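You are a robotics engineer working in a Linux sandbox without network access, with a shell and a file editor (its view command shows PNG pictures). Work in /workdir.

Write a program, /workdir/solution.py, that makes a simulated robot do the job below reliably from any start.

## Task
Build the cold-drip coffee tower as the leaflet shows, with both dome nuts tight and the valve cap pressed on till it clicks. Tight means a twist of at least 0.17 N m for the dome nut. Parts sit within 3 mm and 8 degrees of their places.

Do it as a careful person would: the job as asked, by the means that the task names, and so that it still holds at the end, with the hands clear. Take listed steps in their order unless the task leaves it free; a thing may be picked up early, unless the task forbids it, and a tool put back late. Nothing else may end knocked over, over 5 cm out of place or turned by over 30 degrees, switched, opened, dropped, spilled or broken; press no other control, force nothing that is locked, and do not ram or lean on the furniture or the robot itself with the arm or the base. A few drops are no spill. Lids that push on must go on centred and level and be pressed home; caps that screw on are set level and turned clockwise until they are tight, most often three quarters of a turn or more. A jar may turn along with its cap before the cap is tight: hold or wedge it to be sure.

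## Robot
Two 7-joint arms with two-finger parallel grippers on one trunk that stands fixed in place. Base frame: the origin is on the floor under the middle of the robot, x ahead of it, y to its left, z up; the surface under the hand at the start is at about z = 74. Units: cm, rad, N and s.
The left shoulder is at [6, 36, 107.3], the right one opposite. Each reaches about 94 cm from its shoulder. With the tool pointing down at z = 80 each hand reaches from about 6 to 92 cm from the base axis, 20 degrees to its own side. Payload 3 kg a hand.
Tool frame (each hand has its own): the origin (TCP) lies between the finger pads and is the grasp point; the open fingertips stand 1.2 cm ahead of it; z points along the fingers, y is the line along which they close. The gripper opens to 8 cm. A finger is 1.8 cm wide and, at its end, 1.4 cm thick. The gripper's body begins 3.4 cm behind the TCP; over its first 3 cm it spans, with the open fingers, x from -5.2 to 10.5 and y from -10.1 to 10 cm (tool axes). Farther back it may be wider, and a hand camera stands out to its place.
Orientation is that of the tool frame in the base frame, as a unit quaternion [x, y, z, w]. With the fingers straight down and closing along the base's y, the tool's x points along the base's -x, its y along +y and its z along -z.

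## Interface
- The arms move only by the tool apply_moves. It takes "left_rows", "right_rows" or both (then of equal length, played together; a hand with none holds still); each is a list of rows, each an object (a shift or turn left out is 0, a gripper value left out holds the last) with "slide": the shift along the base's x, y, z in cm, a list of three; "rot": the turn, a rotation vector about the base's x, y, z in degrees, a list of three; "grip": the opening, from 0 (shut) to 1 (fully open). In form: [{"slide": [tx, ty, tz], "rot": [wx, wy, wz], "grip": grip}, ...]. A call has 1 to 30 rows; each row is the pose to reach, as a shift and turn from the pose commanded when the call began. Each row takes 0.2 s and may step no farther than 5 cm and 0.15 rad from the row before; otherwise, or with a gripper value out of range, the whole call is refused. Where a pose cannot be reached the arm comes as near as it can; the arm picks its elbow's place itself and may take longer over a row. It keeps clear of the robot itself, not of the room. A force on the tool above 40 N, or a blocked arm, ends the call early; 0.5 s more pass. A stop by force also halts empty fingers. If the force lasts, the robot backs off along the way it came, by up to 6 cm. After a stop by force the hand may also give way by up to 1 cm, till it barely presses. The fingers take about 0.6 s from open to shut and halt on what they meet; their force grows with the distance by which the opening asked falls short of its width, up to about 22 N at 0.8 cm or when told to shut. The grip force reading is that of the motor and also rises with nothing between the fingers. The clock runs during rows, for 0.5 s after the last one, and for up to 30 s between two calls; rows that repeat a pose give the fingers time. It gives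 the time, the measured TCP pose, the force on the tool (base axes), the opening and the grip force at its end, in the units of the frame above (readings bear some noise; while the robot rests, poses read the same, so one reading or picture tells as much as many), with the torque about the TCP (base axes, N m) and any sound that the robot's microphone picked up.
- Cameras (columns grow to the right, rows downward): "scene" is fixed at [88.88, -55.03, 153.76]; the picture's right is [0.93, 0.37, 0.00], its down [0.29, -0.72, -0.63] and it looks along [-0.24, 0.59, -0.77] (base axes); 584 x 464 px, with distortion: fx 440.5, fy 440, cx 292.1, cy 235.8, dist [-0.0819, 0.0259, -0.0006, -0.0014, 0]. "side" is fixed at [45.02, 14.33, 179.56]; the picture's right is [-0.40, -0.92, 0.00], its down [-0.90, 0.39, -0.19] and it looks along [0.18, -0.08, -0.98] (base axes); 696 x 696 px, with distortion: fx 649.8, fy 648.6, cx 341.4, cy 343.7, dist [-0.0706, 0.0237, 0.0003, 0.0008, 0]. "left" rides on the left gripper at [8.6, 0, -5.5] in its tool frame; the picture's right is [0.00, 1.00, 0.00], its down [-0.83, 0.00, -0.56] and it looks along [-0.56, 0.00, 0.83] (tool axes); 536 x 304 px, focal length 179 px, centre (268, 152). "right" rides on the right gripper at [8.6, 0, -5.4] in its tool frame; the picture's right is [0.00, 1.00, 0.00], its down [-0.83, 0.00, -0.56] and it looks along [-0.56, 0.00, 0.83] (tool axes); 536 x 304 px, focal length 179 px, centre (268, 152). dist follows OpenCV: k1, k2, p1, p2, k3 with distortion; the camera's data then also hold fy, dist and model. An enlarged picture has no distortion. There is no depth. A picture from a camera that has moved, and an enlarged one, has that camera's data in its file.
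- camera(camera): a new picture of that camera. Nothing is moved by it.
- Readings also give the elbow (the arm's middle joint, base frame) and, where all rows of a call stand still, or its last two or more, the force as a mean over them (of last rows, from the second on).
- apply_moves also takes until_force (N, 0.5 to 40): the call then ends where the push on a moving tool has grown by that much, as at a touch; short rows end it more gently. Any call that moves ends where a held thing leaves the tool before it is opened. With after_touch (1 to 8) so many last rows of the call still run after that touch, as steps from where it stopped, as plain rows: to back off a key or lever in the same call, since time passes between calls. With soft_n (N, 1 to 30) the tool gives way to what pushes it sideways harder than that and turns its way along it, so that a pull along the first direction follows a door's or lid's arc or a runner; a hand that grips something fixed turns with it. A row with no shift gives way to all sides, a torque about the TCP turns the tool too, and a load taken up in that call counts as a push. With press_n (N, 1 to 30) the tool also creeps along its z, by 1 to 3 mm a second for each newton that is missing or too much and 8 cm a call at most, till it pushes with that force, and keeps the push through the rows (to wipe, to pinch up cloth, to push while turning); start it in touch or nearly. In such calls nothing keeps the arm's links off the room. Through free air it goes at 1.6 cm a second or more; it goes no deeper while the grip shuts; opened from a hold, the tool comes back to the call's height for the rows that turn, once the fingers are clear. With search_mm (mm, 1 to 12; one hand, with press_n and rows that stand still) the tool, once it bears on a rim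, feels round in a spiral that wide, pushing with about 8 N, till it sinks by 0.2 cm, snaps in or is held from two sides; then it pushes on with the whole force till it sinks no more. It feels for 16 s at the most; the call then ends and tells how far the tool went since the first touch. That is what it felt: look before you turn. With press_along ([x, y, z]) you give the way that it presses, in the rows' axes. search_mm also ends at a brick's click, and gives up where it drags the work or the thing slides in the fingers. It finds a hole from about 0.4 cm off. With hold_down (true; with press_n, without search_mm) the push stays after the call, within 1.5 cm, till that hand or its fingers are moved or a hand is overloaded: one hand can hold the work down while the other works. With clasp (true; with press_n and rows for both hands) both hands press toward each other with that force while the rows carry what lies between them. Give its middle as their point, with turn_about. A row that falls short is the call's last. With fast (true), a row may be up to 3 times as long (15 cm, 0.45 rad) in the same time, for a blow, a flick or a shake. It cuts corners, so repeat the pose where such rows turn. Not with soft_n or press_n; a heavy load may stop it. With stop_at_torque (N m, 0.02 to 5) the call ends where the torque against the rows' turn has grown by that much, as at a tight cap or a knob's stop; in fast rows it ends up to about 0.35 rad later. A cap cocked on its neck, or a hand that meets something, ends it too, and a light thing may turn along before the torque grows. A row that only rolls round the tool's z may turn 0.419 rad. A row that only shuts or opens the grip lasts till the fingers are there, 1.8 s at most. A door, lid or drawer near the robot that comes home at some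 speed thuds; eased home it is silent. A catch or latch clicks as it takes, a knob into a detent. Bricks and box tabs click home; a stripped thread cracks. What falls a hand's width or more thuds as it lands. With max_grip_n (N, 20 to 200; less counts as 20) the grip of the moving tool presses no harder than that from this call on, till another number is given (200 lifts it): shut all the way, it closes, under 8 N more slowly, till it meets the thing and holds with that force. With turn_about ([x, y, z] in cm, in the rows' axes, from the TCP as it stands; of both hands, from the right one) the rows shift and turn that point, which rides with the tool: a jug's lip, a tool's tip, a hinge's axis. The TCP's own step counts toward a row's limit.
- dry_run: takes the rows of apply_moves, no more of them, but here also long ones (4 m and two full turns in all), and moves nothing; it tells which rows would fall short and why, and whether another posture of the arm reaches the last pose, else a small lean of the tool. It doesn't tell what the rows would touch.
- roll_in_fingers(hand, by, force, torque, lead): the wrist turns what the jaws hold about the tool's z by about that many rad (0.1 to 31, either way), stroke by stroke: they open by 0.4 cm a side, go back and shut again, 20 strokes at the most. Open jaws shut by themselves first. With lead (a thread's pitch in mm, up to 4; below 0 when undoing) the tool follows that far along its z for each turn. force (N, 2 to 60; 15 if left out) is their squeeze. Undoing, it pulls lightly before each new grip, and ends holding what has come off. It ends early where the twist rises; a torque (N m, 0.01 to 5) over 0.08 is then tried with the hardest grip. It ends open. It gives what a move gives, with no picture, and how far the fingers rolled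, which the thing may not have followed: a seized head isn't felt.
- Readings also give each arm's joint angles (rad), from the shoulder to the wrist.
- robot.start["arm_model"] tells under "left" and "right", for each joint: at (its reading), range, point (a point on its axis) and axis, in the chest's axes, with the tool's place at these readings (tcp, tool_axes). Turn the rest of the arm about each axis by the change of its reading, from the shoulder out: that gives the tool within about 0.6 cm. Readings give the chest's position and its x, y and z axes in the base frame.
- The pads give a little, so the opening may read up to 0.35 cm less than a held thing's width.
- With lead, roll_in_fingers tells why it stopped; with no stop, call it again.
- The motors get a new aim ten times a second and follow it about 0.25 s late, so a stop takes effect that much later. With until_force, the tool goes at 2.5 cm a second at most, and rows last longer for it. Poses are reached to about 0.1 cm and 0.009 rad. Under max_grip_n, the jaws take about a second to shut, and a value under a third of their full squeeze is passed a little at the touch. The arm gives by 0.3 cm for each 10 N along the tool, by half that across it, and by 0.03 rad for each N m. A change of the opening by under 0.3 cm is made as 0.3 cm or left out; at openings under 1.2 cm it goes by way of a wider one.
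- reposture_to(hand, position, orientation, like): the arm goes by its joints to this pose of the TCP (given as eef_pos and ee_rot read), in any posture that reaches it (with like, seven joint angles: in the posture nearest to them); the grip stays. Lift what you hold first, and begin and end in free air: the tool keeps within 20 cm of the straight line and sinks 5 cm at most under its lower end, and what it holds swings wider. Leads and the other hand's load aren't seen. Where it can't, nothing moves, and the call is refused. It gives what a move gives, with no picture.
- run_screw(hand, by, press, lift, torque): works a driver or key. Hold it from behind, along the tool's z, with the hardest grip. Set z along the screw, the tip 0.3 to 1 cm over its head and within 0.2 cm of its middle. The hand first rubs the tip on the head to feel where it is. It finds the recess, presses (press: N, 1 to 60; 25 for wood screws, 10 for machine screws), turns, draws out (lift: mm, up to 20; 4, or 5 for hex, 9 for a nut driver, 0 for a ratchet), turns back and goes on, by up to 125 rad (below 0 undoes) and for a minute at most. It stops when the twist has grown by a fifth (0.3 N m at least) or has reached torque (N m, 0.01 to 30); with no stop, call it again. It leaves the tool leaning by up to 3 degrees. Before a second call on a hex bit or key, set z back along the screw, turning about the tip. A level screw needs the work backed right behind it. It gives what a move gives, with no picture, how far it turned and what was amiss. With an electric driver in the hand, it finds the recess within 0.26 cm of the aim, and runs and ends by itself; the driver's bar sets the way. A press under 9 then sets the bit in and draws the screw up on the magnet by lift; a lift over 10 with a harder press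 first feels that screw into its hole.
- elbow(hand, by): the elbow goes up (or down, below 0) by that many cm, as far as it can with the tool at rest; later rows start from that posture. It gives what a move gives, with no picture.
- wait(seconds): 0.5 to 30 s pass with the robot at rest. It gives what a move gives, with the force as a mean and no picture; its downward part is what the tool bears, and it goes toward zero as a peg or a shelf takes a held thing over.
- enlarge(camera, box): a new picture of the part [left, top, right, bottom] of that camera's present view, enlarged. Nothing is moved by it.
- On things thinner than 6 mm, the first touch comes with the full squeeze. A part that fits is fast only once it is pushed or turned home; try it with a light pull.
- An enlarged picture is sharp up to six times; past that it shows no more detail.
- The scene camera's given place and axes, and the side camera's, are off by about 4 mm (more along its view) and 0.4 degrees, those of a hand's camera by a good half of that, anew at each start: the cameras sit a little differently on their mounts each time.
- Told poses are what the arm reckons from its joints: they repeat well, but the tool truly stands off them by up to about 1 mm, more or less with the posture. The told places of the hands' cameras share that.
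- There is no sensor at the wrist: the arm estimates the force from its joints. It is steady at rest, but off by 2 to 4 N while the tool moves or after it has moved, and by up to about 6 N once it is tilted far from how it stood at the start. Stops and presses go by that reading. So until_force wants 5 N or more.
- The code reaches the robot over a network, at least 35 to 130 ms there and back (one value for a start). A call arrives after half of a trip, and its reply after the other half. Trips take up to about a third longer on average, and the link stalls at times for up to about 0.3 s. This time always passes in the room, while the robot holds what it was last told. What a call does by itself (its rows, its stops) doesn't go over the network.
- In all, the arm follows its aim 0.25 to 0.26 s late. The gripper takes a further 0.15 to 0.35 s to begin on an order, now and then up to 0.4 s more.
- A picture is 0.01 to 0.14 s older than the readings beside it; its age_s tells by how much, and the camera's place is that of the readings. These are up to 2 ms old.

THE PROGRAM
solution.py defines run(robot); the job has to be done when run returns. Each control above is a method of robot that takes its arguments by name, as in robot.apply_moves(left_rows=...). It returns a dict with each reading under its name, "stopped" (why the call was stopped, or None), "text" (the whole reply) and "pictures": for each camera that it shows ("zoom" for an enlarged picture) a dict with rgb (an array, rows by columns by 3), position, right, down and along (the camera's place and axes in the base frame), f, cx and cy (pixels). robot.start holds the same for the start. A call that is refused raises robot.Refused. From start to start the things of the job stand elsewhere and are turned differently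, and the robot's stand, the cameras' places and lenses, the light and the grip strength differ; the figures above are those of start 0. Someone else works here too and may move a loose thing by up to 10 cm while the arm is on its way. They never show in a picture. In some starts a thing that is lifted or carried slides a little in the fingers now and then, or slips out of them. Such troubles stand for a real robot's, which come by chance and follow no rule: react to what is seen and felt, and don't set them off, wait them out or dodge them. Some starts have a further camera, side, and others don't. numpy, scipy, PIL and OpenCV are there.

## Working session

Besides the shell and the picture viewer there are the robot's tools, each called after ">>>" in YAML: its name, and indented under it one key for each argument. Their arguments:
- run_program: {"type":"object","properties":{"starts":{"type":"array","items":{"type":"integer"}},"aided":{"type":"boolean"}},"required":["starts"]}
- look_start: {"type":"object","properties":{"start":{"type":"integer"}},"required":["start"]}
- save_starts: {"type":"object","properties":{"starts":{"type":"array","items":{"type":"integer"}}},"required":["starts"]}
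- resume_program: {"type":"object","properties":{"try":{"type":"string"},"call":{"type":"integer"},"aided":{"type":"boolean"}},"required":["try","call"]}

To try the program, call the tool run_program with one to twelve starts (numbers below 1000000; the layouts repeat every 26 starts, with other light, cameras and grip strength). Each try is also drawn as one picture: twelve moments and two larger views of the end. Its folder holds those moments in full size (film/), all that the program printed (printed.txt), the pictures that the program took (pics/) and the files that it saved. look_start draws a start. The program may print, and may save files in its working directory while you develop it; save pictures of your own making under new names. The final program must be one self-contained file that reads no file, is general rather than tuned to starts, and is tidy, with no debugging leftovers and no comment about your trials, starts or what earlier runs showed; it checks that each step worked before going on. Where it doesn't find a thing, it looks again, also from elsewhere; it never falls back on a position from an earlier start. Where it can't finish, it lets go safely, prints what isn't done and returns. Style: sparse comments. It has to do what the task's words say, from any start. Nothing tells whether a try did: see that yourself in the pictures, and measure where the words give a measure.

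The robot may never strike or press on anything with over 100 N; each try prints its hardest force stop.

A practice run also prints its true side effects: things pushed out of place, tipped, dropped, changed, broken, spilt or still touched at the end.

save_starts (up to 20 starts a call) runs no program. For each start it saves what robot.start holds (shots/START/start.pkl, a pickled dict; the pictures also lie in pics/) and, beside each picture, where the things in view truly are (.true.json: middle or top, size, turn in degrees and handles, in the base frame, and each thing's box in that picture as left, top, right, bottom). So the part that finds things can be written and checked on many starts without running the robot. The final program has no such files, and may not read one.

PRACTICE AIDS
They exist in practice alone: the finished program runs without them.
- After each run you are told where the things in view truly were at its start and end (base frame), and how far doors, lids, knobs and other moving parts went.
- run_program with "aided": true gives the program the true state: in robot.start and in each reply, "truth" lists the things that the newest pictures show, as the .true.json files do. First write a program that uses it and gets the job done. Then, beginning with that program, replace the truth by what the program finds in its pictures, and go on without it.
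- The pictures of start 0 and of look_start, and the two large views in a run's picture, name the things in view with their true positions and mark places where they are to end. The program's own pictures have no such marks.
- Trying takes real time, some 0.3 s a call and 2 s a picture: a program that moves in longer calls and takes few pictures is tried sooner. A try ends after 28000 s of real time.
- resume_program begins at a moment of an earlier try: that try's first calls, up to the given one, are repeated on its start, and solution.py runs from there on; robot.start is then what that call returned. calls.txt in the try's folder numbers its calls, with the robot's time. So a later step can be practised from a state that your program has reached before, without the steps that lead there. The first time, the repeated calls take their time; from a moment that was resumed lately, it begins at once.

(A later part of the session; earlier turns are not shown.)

```bash
cd /workdir; cat dev/p1_geom.py dev/p2_parts.py
```

```text
"""Builds the cold-drip coffee tower with two arms. Units: cm, degrees, N."""
from dataclasses import dataclass, replace
from functools import cache
from itertools import accumulate, product

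import cv2
import numpy as np
from scipy.spatial.distance import cdist
from scipy.spatial.transform import Rotation

TABLE = 74.0
HANDS = ('left', 'right')
X, Y, Z = np.eye(3)
DOWN = np.diag([-1.0, 1.0, -1.0])
CAMERA_AT, CAMERA_AXIS = np.array([8.6, 0, -5.5]), np.array([-0.562, 0, 0.827])


class Trouble(Exception):
    """A step did not work out."""


# ---------------------------------------------------------------- geometry

def unit(v):
    return v / (np.linalg.norm(v, axis=-1, keepdims=True) + 1e-12)


def spin(axis, degrees):
    return Rotation.from_rotvec(np.multiply.outer(np.radians(degrees), axis)).as_matrix()


def pose(p=(0, 0, 0), R=np.eye(3)):
    T = np.zeros(np.broadcast_shapes(np.shape(p)[:-1], np.shape(R)[:-2]) + (4, 4))
    T[..., :3, :3], T[..., :3, 3], T[..., 3, 3] = R, p, 1
    return T


def inverse(T):
    R = np.swapaxes(T[..., :3, :3], -1, -2)
    return pose(-(R @ T[..., :3, 3:])[..., 0], R)


def carry(T, points):
    return np.asarray(points, float) @ np.swapaxes(T[..., :3, :3], -1, -2) + (
        T[..., None, :3, 3] if np.ndim(points) > 1 else T[..., :3, 3])


def shifted(T, by):
    return pose(T[..., :3, 3] + by, T[..., :3, :3])


def turned(T, R, about):
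    return pose(R @ (T[:3, 3] - about) + about, R @ T[:3, :3])


def rotvec(R):
    return Rotation.from_matrix(R.reshape(-1, 3, 3)).as_rotvec().reshape(R.shape[:-1])


def difference(A, B):
    """Shift and rotation vector that lead from pose A to pose B."""
    return B[..., :3, 3] - A[..., :3, 3], rotvec(B[..., :3, :3] @ np.swapaxes(A[..., :3, :3], -1, -2))


def between(A, B, share):
    d, w = difference(A, B)
    return pose(A[:3, 3] + np.outer(share, d), Rotation.from_rotvec(np.outer(share, w)).as_matrix() @ A[:3, :3])


def angle(a, b):
    return np.degrees(np.arccos(np.clip(np.sum(unit(a) * unit(b), -1), -1, 1)))


def yaw_of(T):
    return np.degrees(np.arctan2(T[1, 0], T[0, 0]))


@dataclass(frozen=True)
class Solid:
    """Upright prism with half sides a, b and corner radius r. Its edges say what a picture
    shows of it: t(op), b(ottom), s(ides), or only its o(utline)."""
    a: float
    b: float
    r: float
    z0: float
    z1: float
    tone: str
    edges: str = 'tbs'
    x: float = 0.0
    y: float = 0.0
    holes: tuple = ()

    @property
    def clear(self):
        return self.tone == 'glass' or self.tone in RINGS

    def rim(self, step):
        """Points round the prism, with their outward normals."""
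        a, b, points, normals = self.a - self.r, self.b - self.r, [], []
        corners = np.array([[a, b], [-a, b], [-a, -b], [a, -b], [a, b]])
        for k in range(4):
            n = int(np.ceil(self.r * np.pi / 2 / min(step, 0.3 * self.r + 1e-6)))
            m = int(np.ceil(np.abs(corners[k + 1] - corners[k]).sum() / step))
            share = np.r_[np.zeros(n), (np.arange(m) + 0.5) / max(m, 1)]
            phi = np.pi / 2 * (k + np.r_[(np.arange(n) + 0.5) / max(n, 1), np.ones(m)])
            normals.append(np.c_[np.cos(phi), np.sin(phi)])
            points.append(corners[k] + np.outer(share, corners[k + 1] - corners[k]) + self.r * normals[-1])
        return np.vstack(points) + (self.x, self.y), np.vstack(normals)

    def distance(self, points):
        d = np.abs(points[..., :2] - (self.x, self.y)) - (self.a - self.r, self.b - self.r)
        side = np.hypot(*np.moveaxis(np.maximum(d, 0), -1, 0)) + np.minimum(d.max(-1), 0) - self.r
        end = np.maximum(self.z0 - points[..., 2], points[..., 2] - self.z1)
        return np.hypot(np.maximum(side, 0), np.maximum(end, 0)) + np.minimum(np.maximum(side, end), 0)

    def span(self, eye, rays, grow):
        """Where the rays from the eye enter and leave the prism."""
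        sides = 20 if self.r else 4
        phi = np.arange(sides) * 2 * np.pi / sides
        normals = np.vstack([np.c_[np.cos(phi), np.sin(phi), 0 * phi], Z, -Z])
        reach = np.abs(normals[:-2, :2]) @ (self.a - self.r, self.b - self.r) + 0.988 * self.r
        room = np.r_[reach, self.z1, -self.z0] + grow - normals @ (eye - (self.x, self.y, 0))
        rate = rays @ normals.T
        t = room / np.where(np.abs(rate) < 1e-9, 1e-9, rate)
        return np.where(rate <= -1e-9, t, 0).max(1), np.where(rate > -1e-9, t, np.inf).min(1)

    def blocks(self, eye, rays, grow, end=1.0):
        enter, leave = self.span(eye, rays, grow)
        leave = np.minimum(leave, end)
        hit = enter < leave
        for hole in self.holes:
            first, last = hole.span(eye, rays, 0.05)
            hit &= (first > enter) | (last < leave)
        return hit


def block(a, b, z0, z1, tone, edges='tbs', r=0.0, **more):
    return Solid(a, b, r, z0, z1, tone, edges, **more)


def disc(r, z0, z1, tone, edges='tbs', **more):
    return Solid(r, r, r, z0, z1, tone, edges, **more)


# ---------------------------------------------------------------- the kit

POST_X = 6.8
NOZZLE = (disc(0.35, 0, 0.8, 'brass', 'o'), disc(1.35, 1.15, 2.6, 'brass', 'bs'))
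SHAPES = {
    'base': (block(9.5, 5, 0, 2.8, 'white', holes=(disc(3.05, 2.3, 2.8, '', 't'),)),
             block(0.5, 0.5, 2.8, 4.3, 'brass', x=POST_X), block(0.5, 0.5, 2.8, 4.3, 'brass', x=-POST_X)),
    'flask': (disc(2.9, 0.1, 5.6, 'glass', 'bs'), disc(2.92, 4.4, 4.9, 'green', 'tb'),
              disc(2.3, 5.6, 7.8, 'glass', 't')),
    'funnel': (disc(1.95, 0, 0.8, 'white', ''), disc(2.6, 0.85, 1.62, 'white', 'o')),
    'lower post': (block(1, 1, 0, 11.0, 'dark'), block(0.5, 0.5, 11.0, 13.7, 'dark', 'ts')),
    'shelf': (block(8.5, 2.8, 0, 1.2, 'dark', r=0.9, holes=(
        disc(1.46, 0, 1.2, ''), block(0.62, 0.62, 0, 1.2, '', x=POST_X), block(0.62, 0.62, 0, 1.2, '', x=-POST_X))),),
    'glass': NOZZLE + (disc(2.6, 2.6, 8.4, 'glass'), disc(2.62, 7.0, 7.5, 'red', 'tb')),
    'filter': (disc(2.2, 0, 0.6, 'grain', 'o'), disc(0.3, 0.6, 3.1, 'white', ''), disc(0.68, 3.1, 4.5, 'black', 'o')),
    'sieve': (disc(2.2, 0, 0.6, 'white', ''), disc(2.75, 0.6, 1.5, 'white', holes=(disc(2.45, 0.8, 1.5, '', 't'),))),
    'upper post': (block(1, 1, 0, 10.0, 'dark'), block(0.5, 0.5, 10.0, 11.0, 'dark', 'ts'),
                   disc(0.25, 11.0, 12.2, 'brass', 'ts')),
    'nut': (disc(1.25, 0, 1.35, 'brass', 'o'), disc(0.9, 1.35, 1.62, 'brass', 'o'), disc(0.4, 1.62, 1.8, 'brass', '')),
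    'tank': NOZZLE + (disc(2.9, 2.6, 9.6, 'glass'), disc(2.92, 8.0, 8.5, 'blue', 'tb')),
    'needle': (disc(0.4, 0.6, 5.8, 'brass', 's'), disc(0.6, 5.9, 10.8, 'brass', 'ts'), disc(0.15, 0, 0.6, 'brass', '')),
    'lid': (disc(2.52, 0, 0.7, 'dark', 'o', holes=(disc(0.68, 0, 0.7, '', ''),)),
            disc(2.9, 0.7, 1.6, 'dark', holes=(disc(0.68, 0.7, 1.6, '', 't'),))),
    'cap': (disc(1.2, 0, 1.8, 'black'),),
    'holder': (block(8.5, 3.5, 0, 3.5, 'oak', holes=(disc(1.45, 0, 3.5, '', 't', x=4.6),
                                                     disc(1.45, 0, 3.5, '', 't', x=-4.6))),),
    'rest': (block(0.5, 7.85, 0, 1.4, 'oak', x=4.1), block(0.5, 7.85, 0, 1.4, 'oak', x=-4.1)),
    'rack': (block(11.3, 3.2, 0, 1.0, 'oak'), block(2.1, 3.2, 1.0, 3.5, 'oak', x=9.2)),
    'leaflet': (block(14.85, 21, 0, 0.1, 'white', 't'), block(9, 19, -12, -0.2, '', '')),
}
RACKED = (('lower post', -9.2, 1.0), ('lower post', -4.6, 1.0), ('upper post', 0.0, 1.0),
          ('upper post', 4.6, 1.0), ('needle', 9.3, 0.4))
SHAPES['full rack'] = SHAPES['rack'] + tuple(replace(s, x=x, z0=max(s.z0 + z, 1.0), z1=s.z1 + z + 0.1)
                                             for kind, x, z in RACKED for s in SHAPES[kind])
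ROUND = ('flask', 'funnel', 'glass', 'filter', 'sieve', 'nut', 'tank', 'needle', 'lid', 'cap')
RINGS = ('green', 'blue', 'red')


@dataclass(frozen=True)
class Grip:
    """How a part is held, how far it goes into its seat, and how far above that it is let go."""
    width: float
    heights: tuple
    depth: float
    gap: float = 1.6
    offsets: tuple = (0,)
    drop: float = 0.0


GRIPS = {
    'flask': Grip(5.8, (5.0, 5.6, 3.5), 1.2), 'funnel': Grip(5.2, (1.6, 1.9), 0.8),
    'lower post': Grip(2.0, (10.6, 8.0), 1.5, 1.0), 'shelf': Grip(5.6, (1.45, 1.7, 2.0), 2.7, 0.9, (0, 3, -3, 6, -6)),
    'glass': Grip(5.2, (6.8, 7.6, 4.4), 2.6), 'filter': Grip(1.36, (4.7, 5.0), 3.4, 0.9, drop=2.1),
    'sieve': Grip(5.5, (1.55, 1.85), 0.6), 'upper post': Grip(2.0, (9.5, 7.0), 1.5, 1.0),
    'nut': Grip(2.5, (1.65,), 0.6, 1.2), 'tank': Grip(5.8, (8.0, 8.8, 5.0), 2.6),
    'needle': Grip(1.2, (10.2, 8.5), 8.4, 1.2), 'lid': Grip(5.8, (1.95, 2.15), 3.1),
    'cap': Grip(2.4, (1.45, 1.75), 1.0),
}
# The leaflet's steps: each part with its place over the base, along it and above the table.
STEPS = (('flask', 0, 2.3), ('funnel', 0, 9.3), ('lower post', 1, 2.8), ('lower post', -1, 2.8),
         ('shelf', 0, 13.8), ('glass', 0, 12.4), ('filter', 0, 15.45), ('sieve', 0, 20.2),
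         ('upper post', 1, 15.0), ('upper post', -1, 15.0), ('shelf', 0, 25.0), ('nut', 1, 26.2),
         ('nut', -1, 26.2), ('tank', 0, 23.6), ('needle', 0, 24.8), ('lid', 0, 32.5), ('cap', 0, 34.6))


class Body:
    def __init__(self, kind, T=None, solids=None):
        self.kind, self.T = kind, T
        self.solids = solids or SHAPES[kind]
        self.height = max(s.z1 for s in self.solids)
        self.width = max(np.hypot(abs(s.x) + s.a - s.r, abs(s.y) + s.b - s.r) + s.r for s in self.solids)
        self.radius = np.hypot(self.width, self.height / 2)

    def at(self, T):
        return Body(self.kind, T, self.solids)

    @property
    def centre(self):
        return carry(self.T, Z * self.height / 2)

    def distance(self, points):
        local = (points - self.T[:3, 3]) @ self.T[:3, :3]
        return np.min([solid.distance(local) for solid in self.solids], 0)

    def skin(self):
        return np.vstack([carry(self.T, np.insert(s.rim(1.5)[0][::2 if s.r == s.a else 1], 2, z, 1))
                          for s in self.solids for z in np.linspace(s.z0, s.z1, 2 + int((s.z1 - s.z0) / 2.5))])

    def hull(self, solid, step=2.0, grow=0.0):
        xy, normal = solid.rim(step)
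        if not solid.r:
            xy, normal = np.array(list(product((1, -1), (1, -1)))), 0
            xy = xy * (solid.a + grow, solid.b + grow) + (solid.x, solid.y)
        return carry(self.T, [[*p, z] for p in xy + grow * normal for z in (solid.z0, solid.z1)])

    def hides(self, eye, points, grow=-0.04, end=1.0, glass=False):
        back = inverse(self.T)
        eye, hit = carry(back, eye), np.zeros(len(points), bool)
        rays = carry(back, points) - eye
        middle = Z * self.height / 2 - eye
        near = np.linalg.norm(np.cross(unit(rays), middle), axis=1) < self.radius + 0.5
        if near.any():
            for solid in self.solids:
                if glass or not solid.clear:
                    hit[near] |= solid.blocks(eye, rays[near], grow, end)
        return hit

    def edges(self, eye, step):
        """The edges seen from the eye: points, outward directions, tones, and which lie on the outline."""
        local, found = carry(inverse(self.T), eye), []

        def add(s, points, along, middle):
            out = unit(np.cross(along, points - local))
            out *= np.sign(np.sum(out * (points - middle), 1, keepdims=True) + 1e-9)
            found.append((points, out, np.full(len(points), s.tone, 'U5'), np.full(len(points), s.edges == 'o')))

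        for s in self.solids + tuple(hole for s in self.solids for hole in s.holes):
            middle, (xy, normal) = np.array([s.x, s.y, (s.z0 + s.z1) / 2]), s.rim(step)
            for letter, z in (('t', s.z1), ('b', s.z0)):
                if letter in s.edges or s.edges == 'o':
                    add(s, np.c_[xy, np.full(len(xy), z)], np.c_[-normal[:, 1], normal[:, 0], 0 * xy[:, 0]], middle)
            if ('s' in s.edges or s.edges == 'o') and s.r in (0, s.a):
                feet = np.array(list(product((s.a, -s.a), (s.b, -s.b))))
                if s.r:
                    to = local[:2] - middle[:2]
                    phi = np.arctan2(to[1], to[0]) + np.array([1, -1]) * np.arccos(s.r / max(s.r, np.hypot(*to)))
                    feet = s.r * np.c_[np.cos(phi), np.sin(phi)]
                seen = (s.z1 - s.z0) * max(np.sin(np.radians(angle(local - middle, Z))), 0.2)
                zs = np.linspace(s.z0, s.z1, 2 * int(np.ceil(seen / step)) + 1)[1::2]
                add(s, np.array([[x + s.x, y + s.y, z] for x, y in feet for z in zs]), Z, middle)
        points, out, tone, smooth = (np.concatenate(part) for part in zip(*found))
        points, out = carry(self.T, points), out @ self.T[:3, :3].T
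        outline = ~self.hides(eye, points + 0.05 * out, 0, np.inf, glass=True)
        keep = (outline | ~smooth) & ~self.hides(eye, points)
        return points[keep], out[keep], tone[keep], outline[keep]
```

```bash
cd /workdir; cat dev/p3_view.py dev/p4_find.py
```

```text
# ---------------------------------------------------------------- pictures

def sample(image, uv):
    flat = np.ascontiguousarray(uv, np.float32).reshape(-1, 2)
    rows = np.vstack([flat, np.zeros((1024 - len(flat) % 1024, 2), np.float32)]).reshape(-1, 1024, 2)
    values = cv2.remap(image, rows, None, cv2.INTER_LINEAR)
    return values.reshape((-1,) + image.shape[2:])[:len(flat)].reshape(uv.shape[:-1] + image.shape[2:])


def blur(image, sigma):
    return cv2.GaussianBlur(image, (0, 0), sigma)


def mosaic(wide, tiles):
    """Joins enlarged pictures, each brought to the exposure of the wide one."""
    (h, w), k = tiles[0]['rgb'].shape[:2], wide['f'] / tiles[0]['f']
    cx, cy = (max(tile[c] for tile in tiles) for c in ('cx', 'cy'))
    corners = [(round(cx - tile['cx']), round(cy - tile['cy'])) for tile in tiles]
    rgb = np.zeros((max(v for _, v in corners) + h, max(u for u, _ in corners) + w, 3), np.float32)
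    for tile, (u, v) in zip(tiles, corners):
        to_wide = np.array([[k, 0, wide['cx'] - k * tile['cx']], [0, k, wide['cy'] - k * tile['cy']]])
        same = cv2.warpAffine(wide['rgb'], to_wide, (w, h), flags=cv2.WARP_INVERSE_MAP | cv2.INTER_LINEAR)
        rgb[v:v + h, u:u + w] = tile['rgb'] * np.median((same + 1.0) / (tile['rgb'] + 1.0), (0, 1))
    return dict(tiles[0], rgb=rgb, cx=cx, cy=cy)


# Mean and spread of each material's colour, against that of the wooden table.
TONES = {
    'table': ((-0.08, 0.01, 0.0), (0.22, 0.07, 0.09)),
    'white': ((0.1, -0.3, 0.55), (0.45, 0.15, 0.18)),
    'grain': ((-0.15, -0.19, 0.38), (0.25, 0.09, 0.12)),
    'glass': ((-0.22, -0.2, 0.38), (0.2, 0.12, 0.2)),
    'black': ((-0.9, -0.28, 0.58), (0.35, 0.15, 0.25)),
    'dark': ((-0.95, 0.2, 0.15), (0.4, 0.18, 0.3)),
    'oak': ((-0.45, 0.2, 0.0), (0.3, 0.1, 0.13)),
    'brass': ((-0.4, 0.26, -0.85), (0.4, 0.2, 0.35)),
    'green': ((-0.65, -0.42, 0.2), (0.3, 0.14, 0.17)),
    'blue': ((-0.6, -0.62, 1.1), (0.3, 0.22, 0.3)),
    'red': ((-0.75, 0.45, 0.1), (0.35, 0.25, 0.35)),
}
WOOD = np.array([0.56, -0.83], np.float32)


def likeness(image, mean, spread):
    return np.exp(-0.5 * np.sum(np.square((image - np.float32(mean)) / np.float32(spread)), -1))


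class View:
    """A picture as log brightness and two log colour ratios, with its camera."""

    def __init__(self, picture, mount=np.eye(4), screens=()):
        red, green, blue = np.moveaxis(np.log(picture['rgb'].astype(np.float32) + 16), 2, 0)
        self.image = np.dstack([green, 2 * (red - green), 2 * (blue - green)])
        self.told = pose(picture['position'], np.array([picture[k] for k in ('right', 'down', 'along')]).T)
        self.T = self.told @ mount
        self.f, self.centre = picture['f'], np.array([picture['cx'], picture['cy']]) - 0.5
        self.size = np.array(self.image.shape[1::-1])
        self.screens, self.cache = screens, {}

    @property
    def eye(self):
        return self.T[:3, 3]

    def project(self, points):
        local = (points - self.eye) @ self.T[:3, :3]
        return self.centre + self.f * local[..., :2] / np.maximum(local[..., 2:], 1e-3)

    def shows(self, uv, margin=3):
        return np.all((uv > margin) & (uv < self.size - 1 - margin), -1)

    def scale(self, point):
        return self.f / max((point - self.eye) @ self.T[:3, 2], 1e-3)

    def on_plane(self, uv, z):
        rays = np.insert((uv - self.centre) / self.f, 2, 1, -1) @ self.T[:3, :3].T
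        return self.eye + rays * (z - self.eye[2]) / np.minimum(rays[..., 2:], -1e-3)

    def smooth(self, sigma):
        if sigma not in self.cache:
            self.cache[sigma] = blur(self.image, sigma)
        return self.cache[sigma]

    def tone(self, name):
        """How much each pixel looks like that material rather than like the table."""
        if 'even' not in self.cache:
            small = cv2.resize(self.image, None, fx=1 / 8, fy=1 / 8, interpolation=cv2.INTER_AREA)
            weight = likeness(small[..., 1:], WOOD, 0.12)[..., None] + 1e-6
            table = overall = np.sum(small * weight, (0, 1)) / weight.sum()
            for _ in range(4):
                weight = likeness(small - table, (0.1, 0, 0), (0.3, 0.09, 0.12))[..., None]
                table = (blur(small * weight, self.f / 70) + 0.03 * overall) / (
                    blur(weight, self.f / 70)[..., None] + 0.03)
            self.cache['even'] = self.smooth(1.4) - cv2.resize(table, tuple(self.size))
            self.cache['table'] = likeness(self.cache['even'], *TONES['table'])
        if name not in self.cache:
            like = likeness(self.cache['even'], *TONES[name])
            self.cache[name] = like / (like + self.cache['table'] + 0.06)
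        return self.cache[name]

    def cover(self, bodies):
        """For each pixel, the height of the topmost of these bodies there."""
        heights = np.zeros(self.size[::-1], np.float32)
        hulls = [(body.hull(s, grow=0.1), body) for body in list(bodies) + list(self.screens) for s in body.solids]
        for points, body in sorted(hulls, key=lambda pair: pair[0][:, 2].max()):
            if ((points - self.eye) @ self.T[:3, 2]).min() > 1:
                outline = cv2.convexHull(np.round(self.project(points)).astype(np.int32))
                cv2.fillConvexPoly(heights, outline, 0.0 if body.kind == 'leaflet' else points[:, 2].max())
        return heights

    def edges(self, body, others, step):
        """The body's edges that this picture shows, with their pixels and normals in the picture."""
        points, out, tone, outline = body.edges(self.eye, step)
        uv = self.project(points)
        keep = self.shows(uv)
        for other, grow in [(o, -0.04) for o in others] + [(o, 0.15) for o in self.screens]:
            keep &= ~other.hides(self.eye, points, grow)
        along = np.cross(out, unit(points - self.eye))
        tangent = unit(self.project(points + 0.01 * along) - uv)
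        normal = tangent[:, ::-1] * (1, -1)
        normal *= np.sign(np.sum(normal * (self.project(points + 0.01 * out) - uv), 1, keepdims=True))
        return points[keep], uv[keep], normal[keep], tone[keep], outline[keep]

    def slopes(self, uv, normal, reach, sigma):
        """Strength of the colour change along each normal, pixel by pixel."""
        steps = np.arange(-reach - 1, reach + 2)
        line = uv[:, None] + steps[:, None] * normal[:, None]
        side = 1.5 * normal[:, None, ::-1] * (1, -1)
        values = sum(sample(self.smooth(sigma), np.clip(line + k * side, 0, self.size - 1)) for k in (-1, 0, 1)) / 3
        return np.linalg.norm(values[:, 2:] - values[:, :-2], axis=2) * sigma


def nearest_edges(slopes, guess, width):
    """Per line: where the most telling edge near the guess lies, and how far to trust it."""
    reach = slopes.shape[1] // 2
    steps = np.arange(1 - reach, reach)
    left, middle, right = slopes[:, :-2], slopes[:, 1:-1], slopes[:, 2:]
    strength = middle ** 2 / (middle ** 2 + 0.09 ** 2) * ((middle >= left) & (middle > right))
    where = steps + 0.5 * (left - right) / np.minimum(left - 2 * middle + right, -1e-6)
    trust = strength * np.exp(-0.5 * ((where - guess[:, None]) / width[:, None]) ** 2)
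    best = np.arange(len(slopes)), np.argmax(trust * (1 + middle), 1)
    return where[best], trust[best]


def pixel_rates(view, points, normal, motions):
    """How far edge points move along their normals for each motion (turn, shift about the origin)."""
    moved = points[None] + 1e-3 * (np.cross(motions[:, None, :3], points[None]) + motions[:, None, 3:])
    return 1e3 * np.sum((view.project(moved) - view.project(points)) * normal, 2).T


def motions_at(point, turns=(), shifts=()):
    """Small motions, each one standard deviation long: turns in degrees about the point, and shifts."""
    return np.array([np.r_[np.radians(w), np.cross(point, np.radians(w))] for w in turns]
                    + [np.r_[0, 0, 0, d] for d in shifts])


def moved_by(T, motion):
    steps = 8
    step = pose(motion[3:] / steps + np.cross(motion[:3], motion[3:]) / (2 * steps ** 2),
                Rotation.from_rotvec(motion[:3] / steps).as_matrix())
    return np.linalg.matrix_power(step, steps) @ T


def solve_edges(rates, slopes, scale, start, reach):
    """Robust fit of the motions to the edges; the motions count in standard deviations."""
    step = np.zeros(rates.shape[1])
    for width in np.geomspace(reach, 0.035, 7):
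        width = np.maximum(width * scale, 0.8)
        where, trust = nearest_edges(slopes, rates @ step, width)
        weight = trust / np.maximum(0.12 * scale, 1.5 * width) ** 2
        normal = rates.T @ (rates * weight[:, None]) + np.eye(len(step))
        step = np.linalg.solve(normal, rates.T @ (weight * where) - start)
    return step, trust


def fit(bodies, views, others, motions, reach=0.25):
    """Moves the bodies as one till their edges lie on those in the pictures. Gives the share that does."""
    total, share = np.zeros(len(motions)), 0.0
    for reach in (reach, min(reach, 0.12)):
        rows = []
        for view, body in product(views, bodies):
            scale = view.scale(body.centre)
            points, uv, normal, _, _ = view.edges(body, others + [b for b in bodies if b is not body], 0.2)
            if len(points):
                slopes = view.slopes(uv, normal, 30, 1.4 if scale > 25 else 0.9)
                rows.append((pixel_rates(view, points, normal, motions), slopes, np.full(len(points), scale)))
        if not rows:
            return 0.0
        step, trust = solve_edges(*(np.concatenate(part) for part in zip(*rows)), total, reach)
        total, share = total + step, trust.mean()
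        for body in bodies:
            body.T = moved_by(body.T, step @ motions)
    return share


def calibrate(base, views, others):
    """Finds how a camera sits on its mount from views of the base."""
    mount, total = np.eye(4), np.zeros(10)
    own = motions_at(np.zeros(3), 0.1 * np.eye(3), 0.08 * np.eye(3))
    motions = motions_at(base.centre, [Z], [0.6 * X, 0.6 * Y, 0.03 * Z])
    for reach in (0.5, 0.25, 0.1):
        rows = []
        for view in views:
            view.T, scale = view.told @ mount, view.scale(base.centre)
            points, uv, normal, _, _ = view.edges(base, others, 0.3)
            turns, shifts = own[:, :3] @ view.T[:3, :3].T, own[:, 3:] @ view.T[:3, :3].T
            both = np.vstack([motions, -np.c_[turns, shifts + np.cross(view.eye, turns)]])
            rows.append((pixel_rates(view, points, normal, both), view.slopes(uv, normal, 30, 1.0),
                         np.full(len(points), scale)))
        step, trust = solve_edges(*(np.concatenate(part) for part in zip(*rows)), total, reach)
        total += step
        base.T, mount = moved_by(base.T, step[:4] @ motions), mount @ moved_by(np.eye(4), step[4:] @ own)
    return mount, trust.mean()


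# ---------------------------------------------------------------- finding things

CELL = 0.4
WORKTOP = (34, 106, -56, 58)
# The ways in which things are first looked for: roll, pitch and height over the table.
UPRIGHT = ((0, 0, 0),)
VESSEL_RESTS = ((0, 0, 0.4), (0, 55, 0), (0, 90, 0))
USUAL_RESTS = {'glass': VESSEL_RESTS, 'tank': VESSEL_RESTS, 'leaflet': ((0, -60, 0),),
               'shelf': ((0, 0, 0), (0, 0, 1.4), (0, 8, 0), (20, 0, 0))}


class Stack:
    """What several views show on level planes over a part of the table: materials and edges."""
    MARGIN = 80

    def __init__(self, views, known, box):
        self.views, self.covers, self.cache = views, [view.cover(known) for view in views], {}
        self.corner = np.array([box[0], box[2]], float)
        self.shape = int((box[1] - box[0]) / CELL), int((box[3] - box[2]) / CELL)

    def level(self, view, image, z, outside=0):
        plane = view.T[:3, :3].T @ np.array([CELL * Y, CELL * X, np.r_[self.corner, z] - view.eye]).T
        to_pixels = np.vstack([view.f * plane[:2] + np.outer(view.centre, plane[2]), plane[2]])
        return cv2.warpPerspective(image, to_pixels, self.shape[::-1], borderValue=outside,
                                   flags=cv2.WARP_INVERSE_MAP | cv2.INTER_LINEAR)

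    def layer(self, tone, z):
        if (tone, z) not in self.cache:
            total, count = 0, np.zeros(self.shape, np.float32)
            for view, cover in zip(self.views, self.covers):
                seen = cv2.erode(np.uint8(self.level(view, cover, z, 999) < z - 0.1), None)
                if tone == 'edge':
                    down, across = np.gradient(self.level(view, view.smooth(2.0), z), axis=(0, 1))
                    value = np.sum(np.square(down + 1j * across), 2)
                    value /= np.abs(value) + 0.07 ** 2
                else:
                    value = self.level(view, view.tone(tone), z)
                total, count = total + value * seen, count + seen
            self.cache[tone, z] = np.pad(total / np.maximum(count, 1.2), self.MARGIN)
        return self.cache[tone, z]

    def match(self, T, marks):
        """For every shift over the table, how well all that marks a thing shows."""
        total = 0
        for tone, share, points, weights in marks:
            if tone == 'edge':
                weights = np.square(weights @ T[:2, :3].T @ (1, -1j)) / len(weights)
            score = 0
            for (x, y, z), weight in zip(carry(T, points).tolist(), weights.tolist()):
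                i, j = self.MARGIN + round(x / CELL), self.MARGIN + round(y / CELL)
                score += weight * self.layer(tone, round(2 * z) / 2)[i:i + self.shape[0], j:j + self.shape[1]]
            total += share * np.sqrt(np.maximum(score.real, 0))
        return np.square(total / sum(mark[1] for mark in marks))


def marks_of(kind):
    """A thing's upper edges, and points just inside and outside it that should and should not have its colour."""
    marks = []
    for s in SHAPES[kind]:
        if s.tone and s.edges:
            share = np.sqrt((s.a + s.b) * max(s.z1 - s.z0, 2.0)).item()
            xy, normal = (part[::2 if s.r == s.a else 1] for part in s.rim(2.0))
            zs = np.arange(s.z1 - min(0.25, (s.z1 - s.z0) / 2), s.z0, -2.5)
            inset = 0.05 if s.tone in RINGS else min(0.45, 0.6 * s.a)
            points = np.array([[*p, z] for offset in (-inset, 0.8) for p in xy + offset * normal for z in zs])
            marks.append((s.tone, share, points, np.repeat([2, -2], len(points) // 2) / len(points)))
            if s.a > 2 and not s.clear:
                xy, normal = np.hstack([rim.rim(2.0) for rim in (s,) + s.holes])
                marks.append(('edge', 2 * share, np.insert(xy, 2, s.z1, 1), np.insert(normal, 2, 0, 1)))
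    return marks


def resting(kind, rest, yaw):
    """The thing at rest on the table, with its middle over the origin."""
    roll, pitch, lift = rest
    body = Body(kind, pose(R=spin(Z, yaw) @ spin(Y, pitch) @ spin(X, roll)))
    lowest = min(body.hull(s)[:, 2].min() for s in body.solids if s.tone)
    return body.at(shifted(body.T, np.r_[-body.centre[:2], TABLE + lift - lowest]))


def candidates(kind, stack, rests, count):
    marks, found = marks_of(kind), []
    for rest in rests:
        if kind in ROUND:
            yaws = np.arange(0, 360, 15) if rest[1] % 180 else [0]
        else:
            yaws = np.arange(0, 360 if any(rest[:2]) or kind == 'full rack' else 180, 6)
        bodies = [resting(kind, rest, yaw) for yaw in (np.arange(-24, 25, 3) if kind == 'leaflet' else yaws)]
        scores = np.array([stack.match(body.T, marks) for body in bodies])
        best = scores.max(0)
        for i, j in np.argwhere((best == cv2.dilate(best, np.ones((9, 9)))) & (best > 0.06)):
            body = bodies[scores[:, i, j].argmax()]
            found.append((best[i, j], body.at(shifted(body.T, np.r_[stack.corner + CELL * np.array([i, j]), 0]))))
    found.sort(key=lambda pair: -pair[0])
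    return [body for score, body in found[:count] if score > 0.4 * found[0][0]]


def freedom(body, rough=1.0):
    """The motions that a thing on the table may need, to come from a guess to its true pose."""
    along, across = body.T[:3, 2], body.T[:3, 1]
    if body.kind == 'shelf':
        turns, rise = [5 * Z, 6 * body.T[:3, 0], 3 * across], 0.6
    elif angle(along, Z) > 20 and body.kind != 'leaflet':
        turns, rise = [8 * Z, 4 * unit(np.cross(along, Z) + 1e-6 * X)], 0.3
    else:
        turns, rise = [] if body.kind in ROUND else [4 * Z], 0.4 if body.kind in ('glass', 'tank') else 0.1
    return motions_at(body.centre, rough * np.array(turns), rough * np.array([0.5 * X, 0.5 * Y, rise * Z]))


def merit(body, views, others):
    """How well the pictures bear the body out, by its edges and its colours: about 1 where it truly is."""
    edges, colours, ring = [], [], [0.0]
    for view in views:
        scale = view.scale(body.centre)
        points, uv, normal, tones, outline = view.edges(body, others, 0.3)
        slopes = view.slopes(uv, normal, 8, 1.4 if scale > 25 else 0.9)
        edges += list(nearest_edges(slopes, np.zeros(len(uv)), np.full(len(uv), max(0.07 * scale, 1.0)))[1])
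        for tone in set(tones) - {''}:
            if tone in RINGS:
                ring.append(np.mean(sample(view.tone(tone), (uv - 0.2 * scale * normal)[tones == tone])))
            else:
                inside, outside = (sample(view.tone(tone), uv + way * scale * normal) for way in (-0.3, 0.3))
                colours += list((inside - outside)[outline & (tones == tone)])
    if not colours:
        return 0.0
    seen = min(1.0, len(edges) / len(body.edges(views[0].eye, 0.3)[0]))
    ringed = min(1.0, 0.3 + 3 * max(ring)) if any(s.tone in RINGS for s in body.solids) else 1.0
    return seen * ringed * (np.mean(edges) + 0.7 * np.mean(colours))


def search(kind, views, known, box=WORKTOP, rests=None, count=7):
    """The likeliest poses of a thing that is none of the known ones, best first, each with its merit."""
    found = []
    for body in candidates(kind, Stack(views, known, box), rests or USUAL_RESTS.get(kind, UPRIGHT), count):
        near = sorted((view for view in views if view.shows(view.project(body.centre), -20 * body.radius)),
                      key=lambda view: np.linalg.norm(view.eye - body.centre))[:4]
        others = [o for o in known if np.linalg.norm(o.centre - body.centre) < o.radius + body.radius + 12]
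        for reach in (0.5, 0.3):
            fit([body], near, others, freedom(body), reach)
        if all(o.distance(body.centre) > 0.3 for o in others):
            found.append((merit(body, near, others), body))
    return sorted(found, key=lambda pair: -pair[0])


def clutter_map(views, known):
    """For each cell of the table, the distance to the nearest thing on it that is not known."""
    stack, inner = Stack(views, [], WORKTOP), slice(Stack.MARGIN, -Stack.MARGIN)
    cells = np.insert(stack.corner + CELL * np.moveaxis(np.indices(stack.shape), 0, -1), 2, TABLE + 0.5, -1)
    marked = (stack.layer('table', TABLE + 0.5) < 0.15) | (np.abs(stack.layer('edge', TABLE + 1.5)) > 0.55)
    marked = marked[inner, inner].copy()
    for body in known:
        if body.kind != 'shelf':
            marked &= body.distance(cells) > 1.5 + 0.25 * body.height
    marked = cv2.morphologyEx(np.uint8(marked), cv2.MORPH_OPEN, np.ones((2, 2)))
    return CELL * cv2.distanceTransform(1 - marked, cv2.DIST_L2, 3)
```

```bash
cd /workdir; cat dev/p5_arm.py dev/p6_plan.py
```

```text
# ---------------------------------------------------------------- the arms

EASY_POSTURE = np.array([0.0, 0.0, 0.0, 2.2, 0.0, 1.0, -0.6])


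class Arm:
    """Joint model of one arm, for many postures at once."""

    def __init__(self, start, hand):
        model = start['arm_model'][hand]
        chest = pose(start['chest position'], np.array(start['chest axes']).T)
        self.at, (self.low, self.high) = np.array(model['at']), np.array(model['range']).T
        self.points, self.axes = carry(chest, model['point']), unit(np.array(model['axis']) @ chest[:3, :3].T)
        self.tool = chest @ pose(model['tcp'], np.array(model['tool_axes']).T)
        self.cross = np.array([np.cross(np.eye(3), axis) for axis in self.axes])
        side = 1 if hand == 'left' else -1
        self.home = pose((40, 46 * side, 112), spin(Z, -50 * side) @ DOWN)
        self.home_joints = self.follow(self.home[None], EASY_POSTURE[None], 30)[0]

    def chain(self, q):
        """Tool poses, and the points and axes of the joints."""
        R, p, points, axes = np.tile(np.eye(3), (len(q), 1, 1)), np.zeros((len(q), 3)), [], []
        for point, axis, K, turn in zip(self.points, self.axes, self.cross, (q - self.at).T[..., None, None]):
            points.append(R @ point + p)
            axes.append(R @ axis)
            R = R @ (np.eye(3) + np.sin(turn) * K + (1 - np.cos(turn)) * (K @ K))
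            p = points[-1] - R @ point
        return pose(p, R) @ self.tool, np.stack(points, 1), np.stack(axes, 1)

    def follow(self, T, q, rounds):
        """Joints that bring the tool to the poses T, going on from q as the arm itself would."""
        for _ in range(rounds):
            tool, points, axes = self.chain(q)
            shift, turn = difference(tool, T)
            error = np.c_[shift / 30, turn]
            error *= np.minimum(1, 0.4 / (np.linalg.norm(error, axis=1, keepdims=True) + 1e-9))
            J = np.concatenate([np.cross(axes, tool[:, None, :3, 3] - points) / 30, axes], 2)
            dq = J @ np.linalg.solve(np.swapaxes(J, 1, 2) @ J + 0.002 * np.eye(6), error[..., None])
            q = np.clip(q + dq[..., 0], self.low, self.high)
        return q

    def ease(self, T, q):
        """How far the joints stay from their limits and from a stretched arm; below 0 where T is not reached."""
        shift, turn = difference(self.chain(q)[0], T)
        room = np.minimum(np.minimum(q - self.low, self.high - q).min(1) - 0.08, q[:, 3] - 0.68)
        return np.where(np.linalg.norm(np.c_[shift, 30 * turn], axis=1) < 0.3, room, -1.0)

    def balls(self, q):
        """Centres and radii of balls that cover the arm from above the elbow down to the flange."""
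        tool, points, axes = self.chain(q)
        shoulder, elbow, wrist = points[:, 1], points[:, 3], points[:, 4]
        flange = tool[:, :3, 3] - 20.7 * tool[:, :3, 2]
        centres = [(shoulder + elbow) / 2] + [elbow + k * (wrist - elbow) for k in np.linspace(0, 1, 7)]
        centres += [wrist + k * axes[:, 5] for k in (-4.5, 4.5)] + [(wrist + flange) / 2]
        centres += [flange + k * tool[:, :3, 2] for k in (-4, 0, 4)]
        return np.stack(centres, 1), np.array([8.5] * 3 + [8.0] * 3 + [7.5, 6.5, 6.5, 6.5, 6.0, 5.8, 5.5, 5.3])

    def all_balls(self, q, opening):
        (centres, radii), hand = self.balls(q[None]), hand_balls(opening)
        return np.vstack([np.c_[centres[0], radii], np.c_[carry(self.chain(q[None])[0][0], hand[:, :3]), hand[:, 3]]])

    def from_home(self, T):
        q, (shift, turn) = np.tile(self.home_joints, (len(T), 1)), difference(self.home, T)
        for share in np.linspace(0, 1, 8)[1:]:
            R = Rotation.from_rotvec(share * turn).as_matrix() @ self.home[:3, :3]
            q = self.follow(pose(self.home[:3, 3] + share * shift, R), q, 1 if share < 1 else 6)
        return q

    def rate(self, T, scene, opening, rise, least=0.2, sight=True):
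        """The cost of working at each pose, with room to come in along the fingers and to rise; and the joints."""
        balls, cost, joints = hand_balls(opening), np.full(len(T), np.inf), np.zeros((len(T), 7))
        near = np.linalg.norm(backed(T, 20.7)[:, :3, 3] - self.points[1], axis=1) < 81
        keep = np.flatnonzero(near & (Scene([]).clearance(carry(T, balls[:, :3]), balls[:, 3]) > least))
        gap, ease = np.full((2, len(T)), 9.0)
        for k, at in enumerate((T, backed(T, BACK_OFF / 2), backed(T, BACK_OFF), shifted(T, rise * Z))):
            if len(keep):
                gap[keep] = np.minimum(gap[keep], scene.clearance(carry(at[keep], balls[:, :3]), balls[:, 3]))
                keep = keep[gap[keep] > least]
            if len(keep) and k != 1:
                q = self.follow(at[keep], joints[keep], 4) if k else self.from_home(at[keep])
                joints[keep] = joints[keep] if k else q
                ease[keep] = np.minimum(ease[keep], self.ease(at[keep], q))
                gap[keep] = np.minimum(gap[keep], scene.clearance(*self.balls(q)))
                keep = keep[(gap[keep] > least) & (ease[keep] > 0)]
        lean, slope = angle(T[keep, :3, 2], -Z), 90 - angle(T[keep, :3, :3] @ CAMERA_AXIS, -Z)
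        cost[keep] = ((lean / 25) ** 1.5 + 0.4 / gap[keep] + 4 * np.maximum(0.35 - ease[keep], 0)
                      + sight * (np.maximum(35 - slope, 0) / 12 + np.maximum(slope - 72, 0) / 15)
                      + 3 * scene.cluttered(carry(T[keep], balls[:, :3]), balls[:, 3]))
        return cost, joints

    def sweep(self, q, path, scene, balls):
        """For each pose of a path that begins at q: the ease of the joints and the gap to the scene."""
        joints = np.array(list(accumulate(path, lambda q, T: self.follow(T[None], q, 2), initial=q[None]))[1:])[:, 0]
        gap = np.minimum(scene.clearance(carry(path, balls[:, :3]), balls[:, 3]), scene.clearance(*self.balls(joints)))
        return self.ease(path, joints), gap

    def raised(self, T, z, nearer):
        """The pose brought up to a height and toward the shoulder, at least as far as the reach demands."""
        T = shifted(T, max(z - T[2, 3], 0) * Z)
        wrist = backed(T, 20.7)[:3, 3] - self.points[1]
        span = np.sqrt(max(67 ** 2 - wrist[2] ** 2, 0)) + 8.8 * max(-T[2, 2], 0)
        return shifted(T, -max(np.hypot(*wrist[:2]) - span, nearer) * unit(wrist * (1, 1, 0)))

    def route(self, q, start, goal, scene, balls):
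        """Poses that lead to the goal clear of the scene."""
        ends = scene.clearance(carry(np.array([start, goal]), balls[:, :3]), balls[:, 3])
        low, options = min(start[2, 3], goal[2, 3]), [[goal]]
        for z, nearer in product((low + 5, low + 11, low + 18, 112, 120, 128), (0, 10, 20)):
            first, last = self.raised(start, z, nearer), self.raised(goal, z, nearer)
            options += [[first, last, goal], [first, goal], [last, goal]]
            if nearer:
                options += [[self.raised(start, z, 0), first, last, self.raised(goal, z, 0), goal]]
        paths = [densely(start, option, 2.0, 0.1) for option in options]
        best, widest = None, min(0.3, ends.min() - 0.1)
        for k in np.argsort([len(path) + 3 * len(option) for path, option in zip(paths, options)]):
            away = [np.linalg.norm(paths[k][:, :3, 3] - T[:3, 3], axis=1) for T in (start, goal)]
            slack = 2.5 - np.minimum(2.5, np.min(ends[:, None] + 0.2 * np.array(away), 0))
            if np.min(scene.clearance(carry(paths[k], balls[:, :3]), balls[:, 3]) + slack) > widest:
                ease, gap = self.sweep(q, paths[k], scene, balls)
                if ease.min() > -0.07 and gap.min() > min(0.2, ends.min() - 0.1) and np.min(gap + slack) > widest:
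                    best, widest = options[k], np.min(gap + slack)
            if widest > 2.2:
                break
        if best is None:
            raise Trouble('no clear way')
        return best


def other(hand):
    return HANDS[1 - HANDS.index(hand)]


def hand_balls(opening):
    """Balls that cover the gripper with its camera, in the tool frame: x, y, z, radius."""
    w, balls = opening / 2, []
    for side in (1, -1):
        balls += [(x, side * (w + 0.72), z, 0.72) for x in (-0.2, 0.2) for z in (0.5, -0.4)]
        balls += [(x, side * (w + y), 1.2, 0.0) for x in (-0.85, 0.85) for y in (0.05, 1.3)]
        balls += [(0, side * (w + 1.1), -1.5, 0.95), (0, side * (w + 1.45), -2.6, 1.1)]
    balls += [(x, y, -4.5, 1.0) for x in (-1.4, 0, 1.4) for y in np.linspace(-9, 9, 13) if x or abs(y) < 3.1]
    balls += [(0, y, z, 2.9) for y in np.linspace(-7.6, 7.6, 5) for z in (-6.5, -9.5, -12.0)]
    balls += [(-3.8, y, z, 1.8) for y in (-0.5, 0.5) for z in (-5.5, -7.0)]
    balls += [(8.9, y, -6.6, 2.6) for y in (-0.9, 0.9)] + [(7.5, 0, -9.5, 2.6), (4.5, 0, -12, 2.8)]
    return np.array(balls)


def hand_body(T, opening):
    """The fingers, as far as they hide things from the hand's camera."""
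    w = opening / 2
    return Body('hand', T @ pose(-3.4 * Z), tuple(solid for side in (1, -1) for solid in (
        block(0.95, 0.78, 2.3, 4.7, '', y=side * (w + 0.72)), block(1.1, 1.3, 0, 2.3, '', y=side * (w + 1.35)))))


class Scene:
    """What a hand has to keep clear of."""

    def __init__(self, bodies, balls=np.zeros((0, 4)), clutter=None):
        self.bodies, self.balls, self.clutter = bodies, balls, clutter

    def room(self, points):
        """How far points are, over the table, from the low things that are no part of the kit."""
        if self.clutter is None:
            return np.full(points.shape[:-1], 9.0)
        return sample(self.clutter, (points[..., 1::-1] - (WORKTOP[2], WORKTOP[0])) / CELL)

    def cluttered(self, centres, radii):
        gaps = np.hypot(self.room(centres), np.maximum(centres[..., 2] - TABLE - 2.2, 0)) - radii
        return np.maximum(0.5 - gaps.min(-1), 0)

    def clearance(self, centres, radii):
        """The least gap for each of several sets of balls, counted up to 3 cm."""
        gaps = np.minimum(centres[..., 2] - radii - TABLE + 0.15, 3.0)
        radii = np.broadcast_to(radii, gaps.shape)
        for body in self.bodies:
            near = np.sum(np.square(centres - body.centre), -1) < np.square(body.radius + radii + 3)
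            if near.any():
                gaps[near] = np.minimum(gaps[near], body.distance(centres[near]) - radii[near])
        if len(self.balls):
            apart = cdist(centres.reshape(-1, 3), self.balls[:, :3]) - self.balls[:, 3] - 0.8
            gaps = np.minimum(gaps, apart.min(1).reshape(gaps.shape) - radii)
        return gaps.min(-1)


# ---------------------------------------------------------------- planning

BACK_OFF, LIFT = 6.0, 4.5
FEW_PITCHES = (0, 10, -10, 20, -20)
ALL_PITCHES = FEW_PITCHES + tuple(sign * pitch for pitch in range(30, 121, 15) for sign in (1, -1))


def backed(T, by):
    return T @ pose(-by * Z)


def densely(start, poses, step, turn=0.13, eased=False):
    """Poses in small steps along straight legs."""
    path = []
    for T in poses:
        shift, rotation = difference(start, T)
        count = int((1.5 if eased else 1) * max(np.linalg.norm(shift) / step, np.linalg.norm(rotation) / turn)) + 1
        share = np.arange(1, count + 1) / count
        path += list(between(start, T, share ** 2 * (3 - 2 * share) if eased else share))
        start = T


@cache
def holds_of(kind, pitches):
    """Tool poses in a part's frame, by way of holding it and by turn round it, and the cost of each way."""
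    grip, body, ways, costs = GRIPS[kind], Body(kind, np.eye(4)), [], []
    palm = np.array([ball for ball in hand_balls(grip.width) if ball[2] < -4])
    for (rank, height), offset, pitch in product(enumerate(grip.heights), grip.offsets, pitches):
        for back in (0, 0.45, 0.8) if abs(pitch) >= 30 and body.height > 5 else (0,):
            T = backed(pose((offset, 0, height), spin(Y, pitch) @ DOWN), back)
            if np.min(body.distance(carry(T, palm[:, :3])) - palm[:, 3]) > 0.3:
                ways.append(T)
                costs.append(0.4 * rank + back + abs(offset) / 3)
    turns = np.arange(0, 360, 15 if kind in ROUND else 180 if kind == 'shelf' else 90)
    return pose(R=spin(Z, turns)) @ np.array(ways)[:, None], np.array(costs)


class Site:
    """A part where it lies or is to go, with what each hold on it costs there."""

    def __init__(self, arms, part, scene, rise=LIFT):
        self.arms, self.part, self.scene, self.rise, self.cache = arms, part, scene, rise, {}

    def rate(self, hand, pitches, scene):
        holds, grip = holds_of(self.part.kind, pitches)[0], GRIPS[self.part.kind]
        cost, q = self.arms[hand].rate((self.part.T @ holds).reshape(-1, 4, 4), scene, grip.width + grip.gap, self.rise)
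        return cost.reshape(holds.shape[:2]), q[:, 6].reshape(holds.shape[:2])

    def ratings(self, hand, pitches):
        """The costs, and the wrist's roll, by way of holding and by turn."""
        if (hand, pitches) not in self.cache:
            self.cache[hand, pitches] = self.rate(hand, pitches, self.scene)
        return self.cache[hand, pitches]


class NutSite(Site):
    """A nut's seat, where one hand turns in strokes while the other steadies the post from the side."""

    def __init__(self, arms, part, scene, rise, post):
        super().__init__(arms, part, scene, rise)
        self.post, self.steady = post, {}

    def rate(self, hand, pitches, scene):
        helper = self.arms[other(hand)]
        holds = np.array([pose(height * Z, spin(Z, turn) @ spin(Y, pitch) @ DOWN) for height, turn, pitch
                          in product((3.5, 5), range(0, 360, 90), (90, -90, 75, -75, 60, -60))])
        costs, q = helper.rate(self.post.T @ holds, scene, 3.2, 0.5, sight=False)
        shape = holds_of('nut', pitches)[0].shape[:2]
        best = np.full(shape, np.inf), np.zeros(shape)
        for k in np.argsort(costs)[:min(10, np.isfinite(costs).sum())]:
            cost, roll = super().rate(hand, pitches, Scene(scene.bodies, helper.all_balls(q[k], 3.2)))
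            linked = np.isfinite(cost) & np.isfinite(np.roll(cost, 1, 1)) & (np.abs(roll - np.roll(roll, 1, 1)) < 1)
            stroke = sum(np.cumprod([np.roll(linked, way * n + min(way, 0), 1) for n in range(shape[1])], 0).sum(0)
                         for way in (1, -1))
            cost = np.where(stroke >= 3, cost + 14 / np.maximum(stroke, 1) + (costs[k] - 5) / 3, np.inf)
            if cost.min() < best[0].min():
                best, self.steady[hand, pitches] = (cost, roll), holds[k]
        return best


@dataclass
class Transfer:
    """A way to carry a part: the tool's pose on the part, and the part's pose at the end."""
    cost: float
    hand: str
    pitches: tuple
    hold: np.ndarray
    end: np.ndarray


def transfers(source, goal, good=6.0):
    """The ways to bring a part from one site to another, best first."""
    found = []
    for pitches in (FEW_PITCHES, ALL_PITCHES):
        holds, own = holds_of(source.part.kind, pitches)
        for hand in HANDS:
            pick, roll = source.ratings(hand, pitches)
            if not np.isfinite(pick).any():
                continue
            place, last_roll = goal.ratings(hand, pitches)
            roll = np.abs(roll[:, :, None] - last_roll[:, None])
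            cost = own[:, None, None] + pick[:, :, None] + place[:, None] + np.where(roll < 2.7, roll / 6, np.inf)
            for way in np.argsort(cost.min((1, 2)))[:4]:
                i, j = np.unravel_index(cost[way].argmin(), cost[way].shape)
                end = goal.part.T @ holds[way, j] @ inverse(holds[way, i])
                found.append(Transfer(cost[way, i, j], hand, pitches, holds[way, i], end))
        found = sorted((t for t in found if np.isfinite(t.cost)), key=lambda t: t.cost)
        if found and found[0].cost < good:
            break
    return found


def price(ways):
    return ways[0].cost if ways else np.inf


def vantages(arm, point, distance, scene, pitches=(0, 20, -20, 40, -40)):
    """Tool poses from which the camera looks at a point, best first."""
    R = np.array([spin(Z, yaw) @ spin(Y, pitch) @ DOWN for pitch in pitches for yaw in range(0, 360, 20)])
    T = pose(point - R @ (CAMERA_AT + distance * CAMERA_AXIS), R)
    cost, _ = arm.rate(T, scene, 8.0, 0.0, least=1.5)
    return T[np.argsort(cost)[:np.isfinite(cost).sum()]]
```

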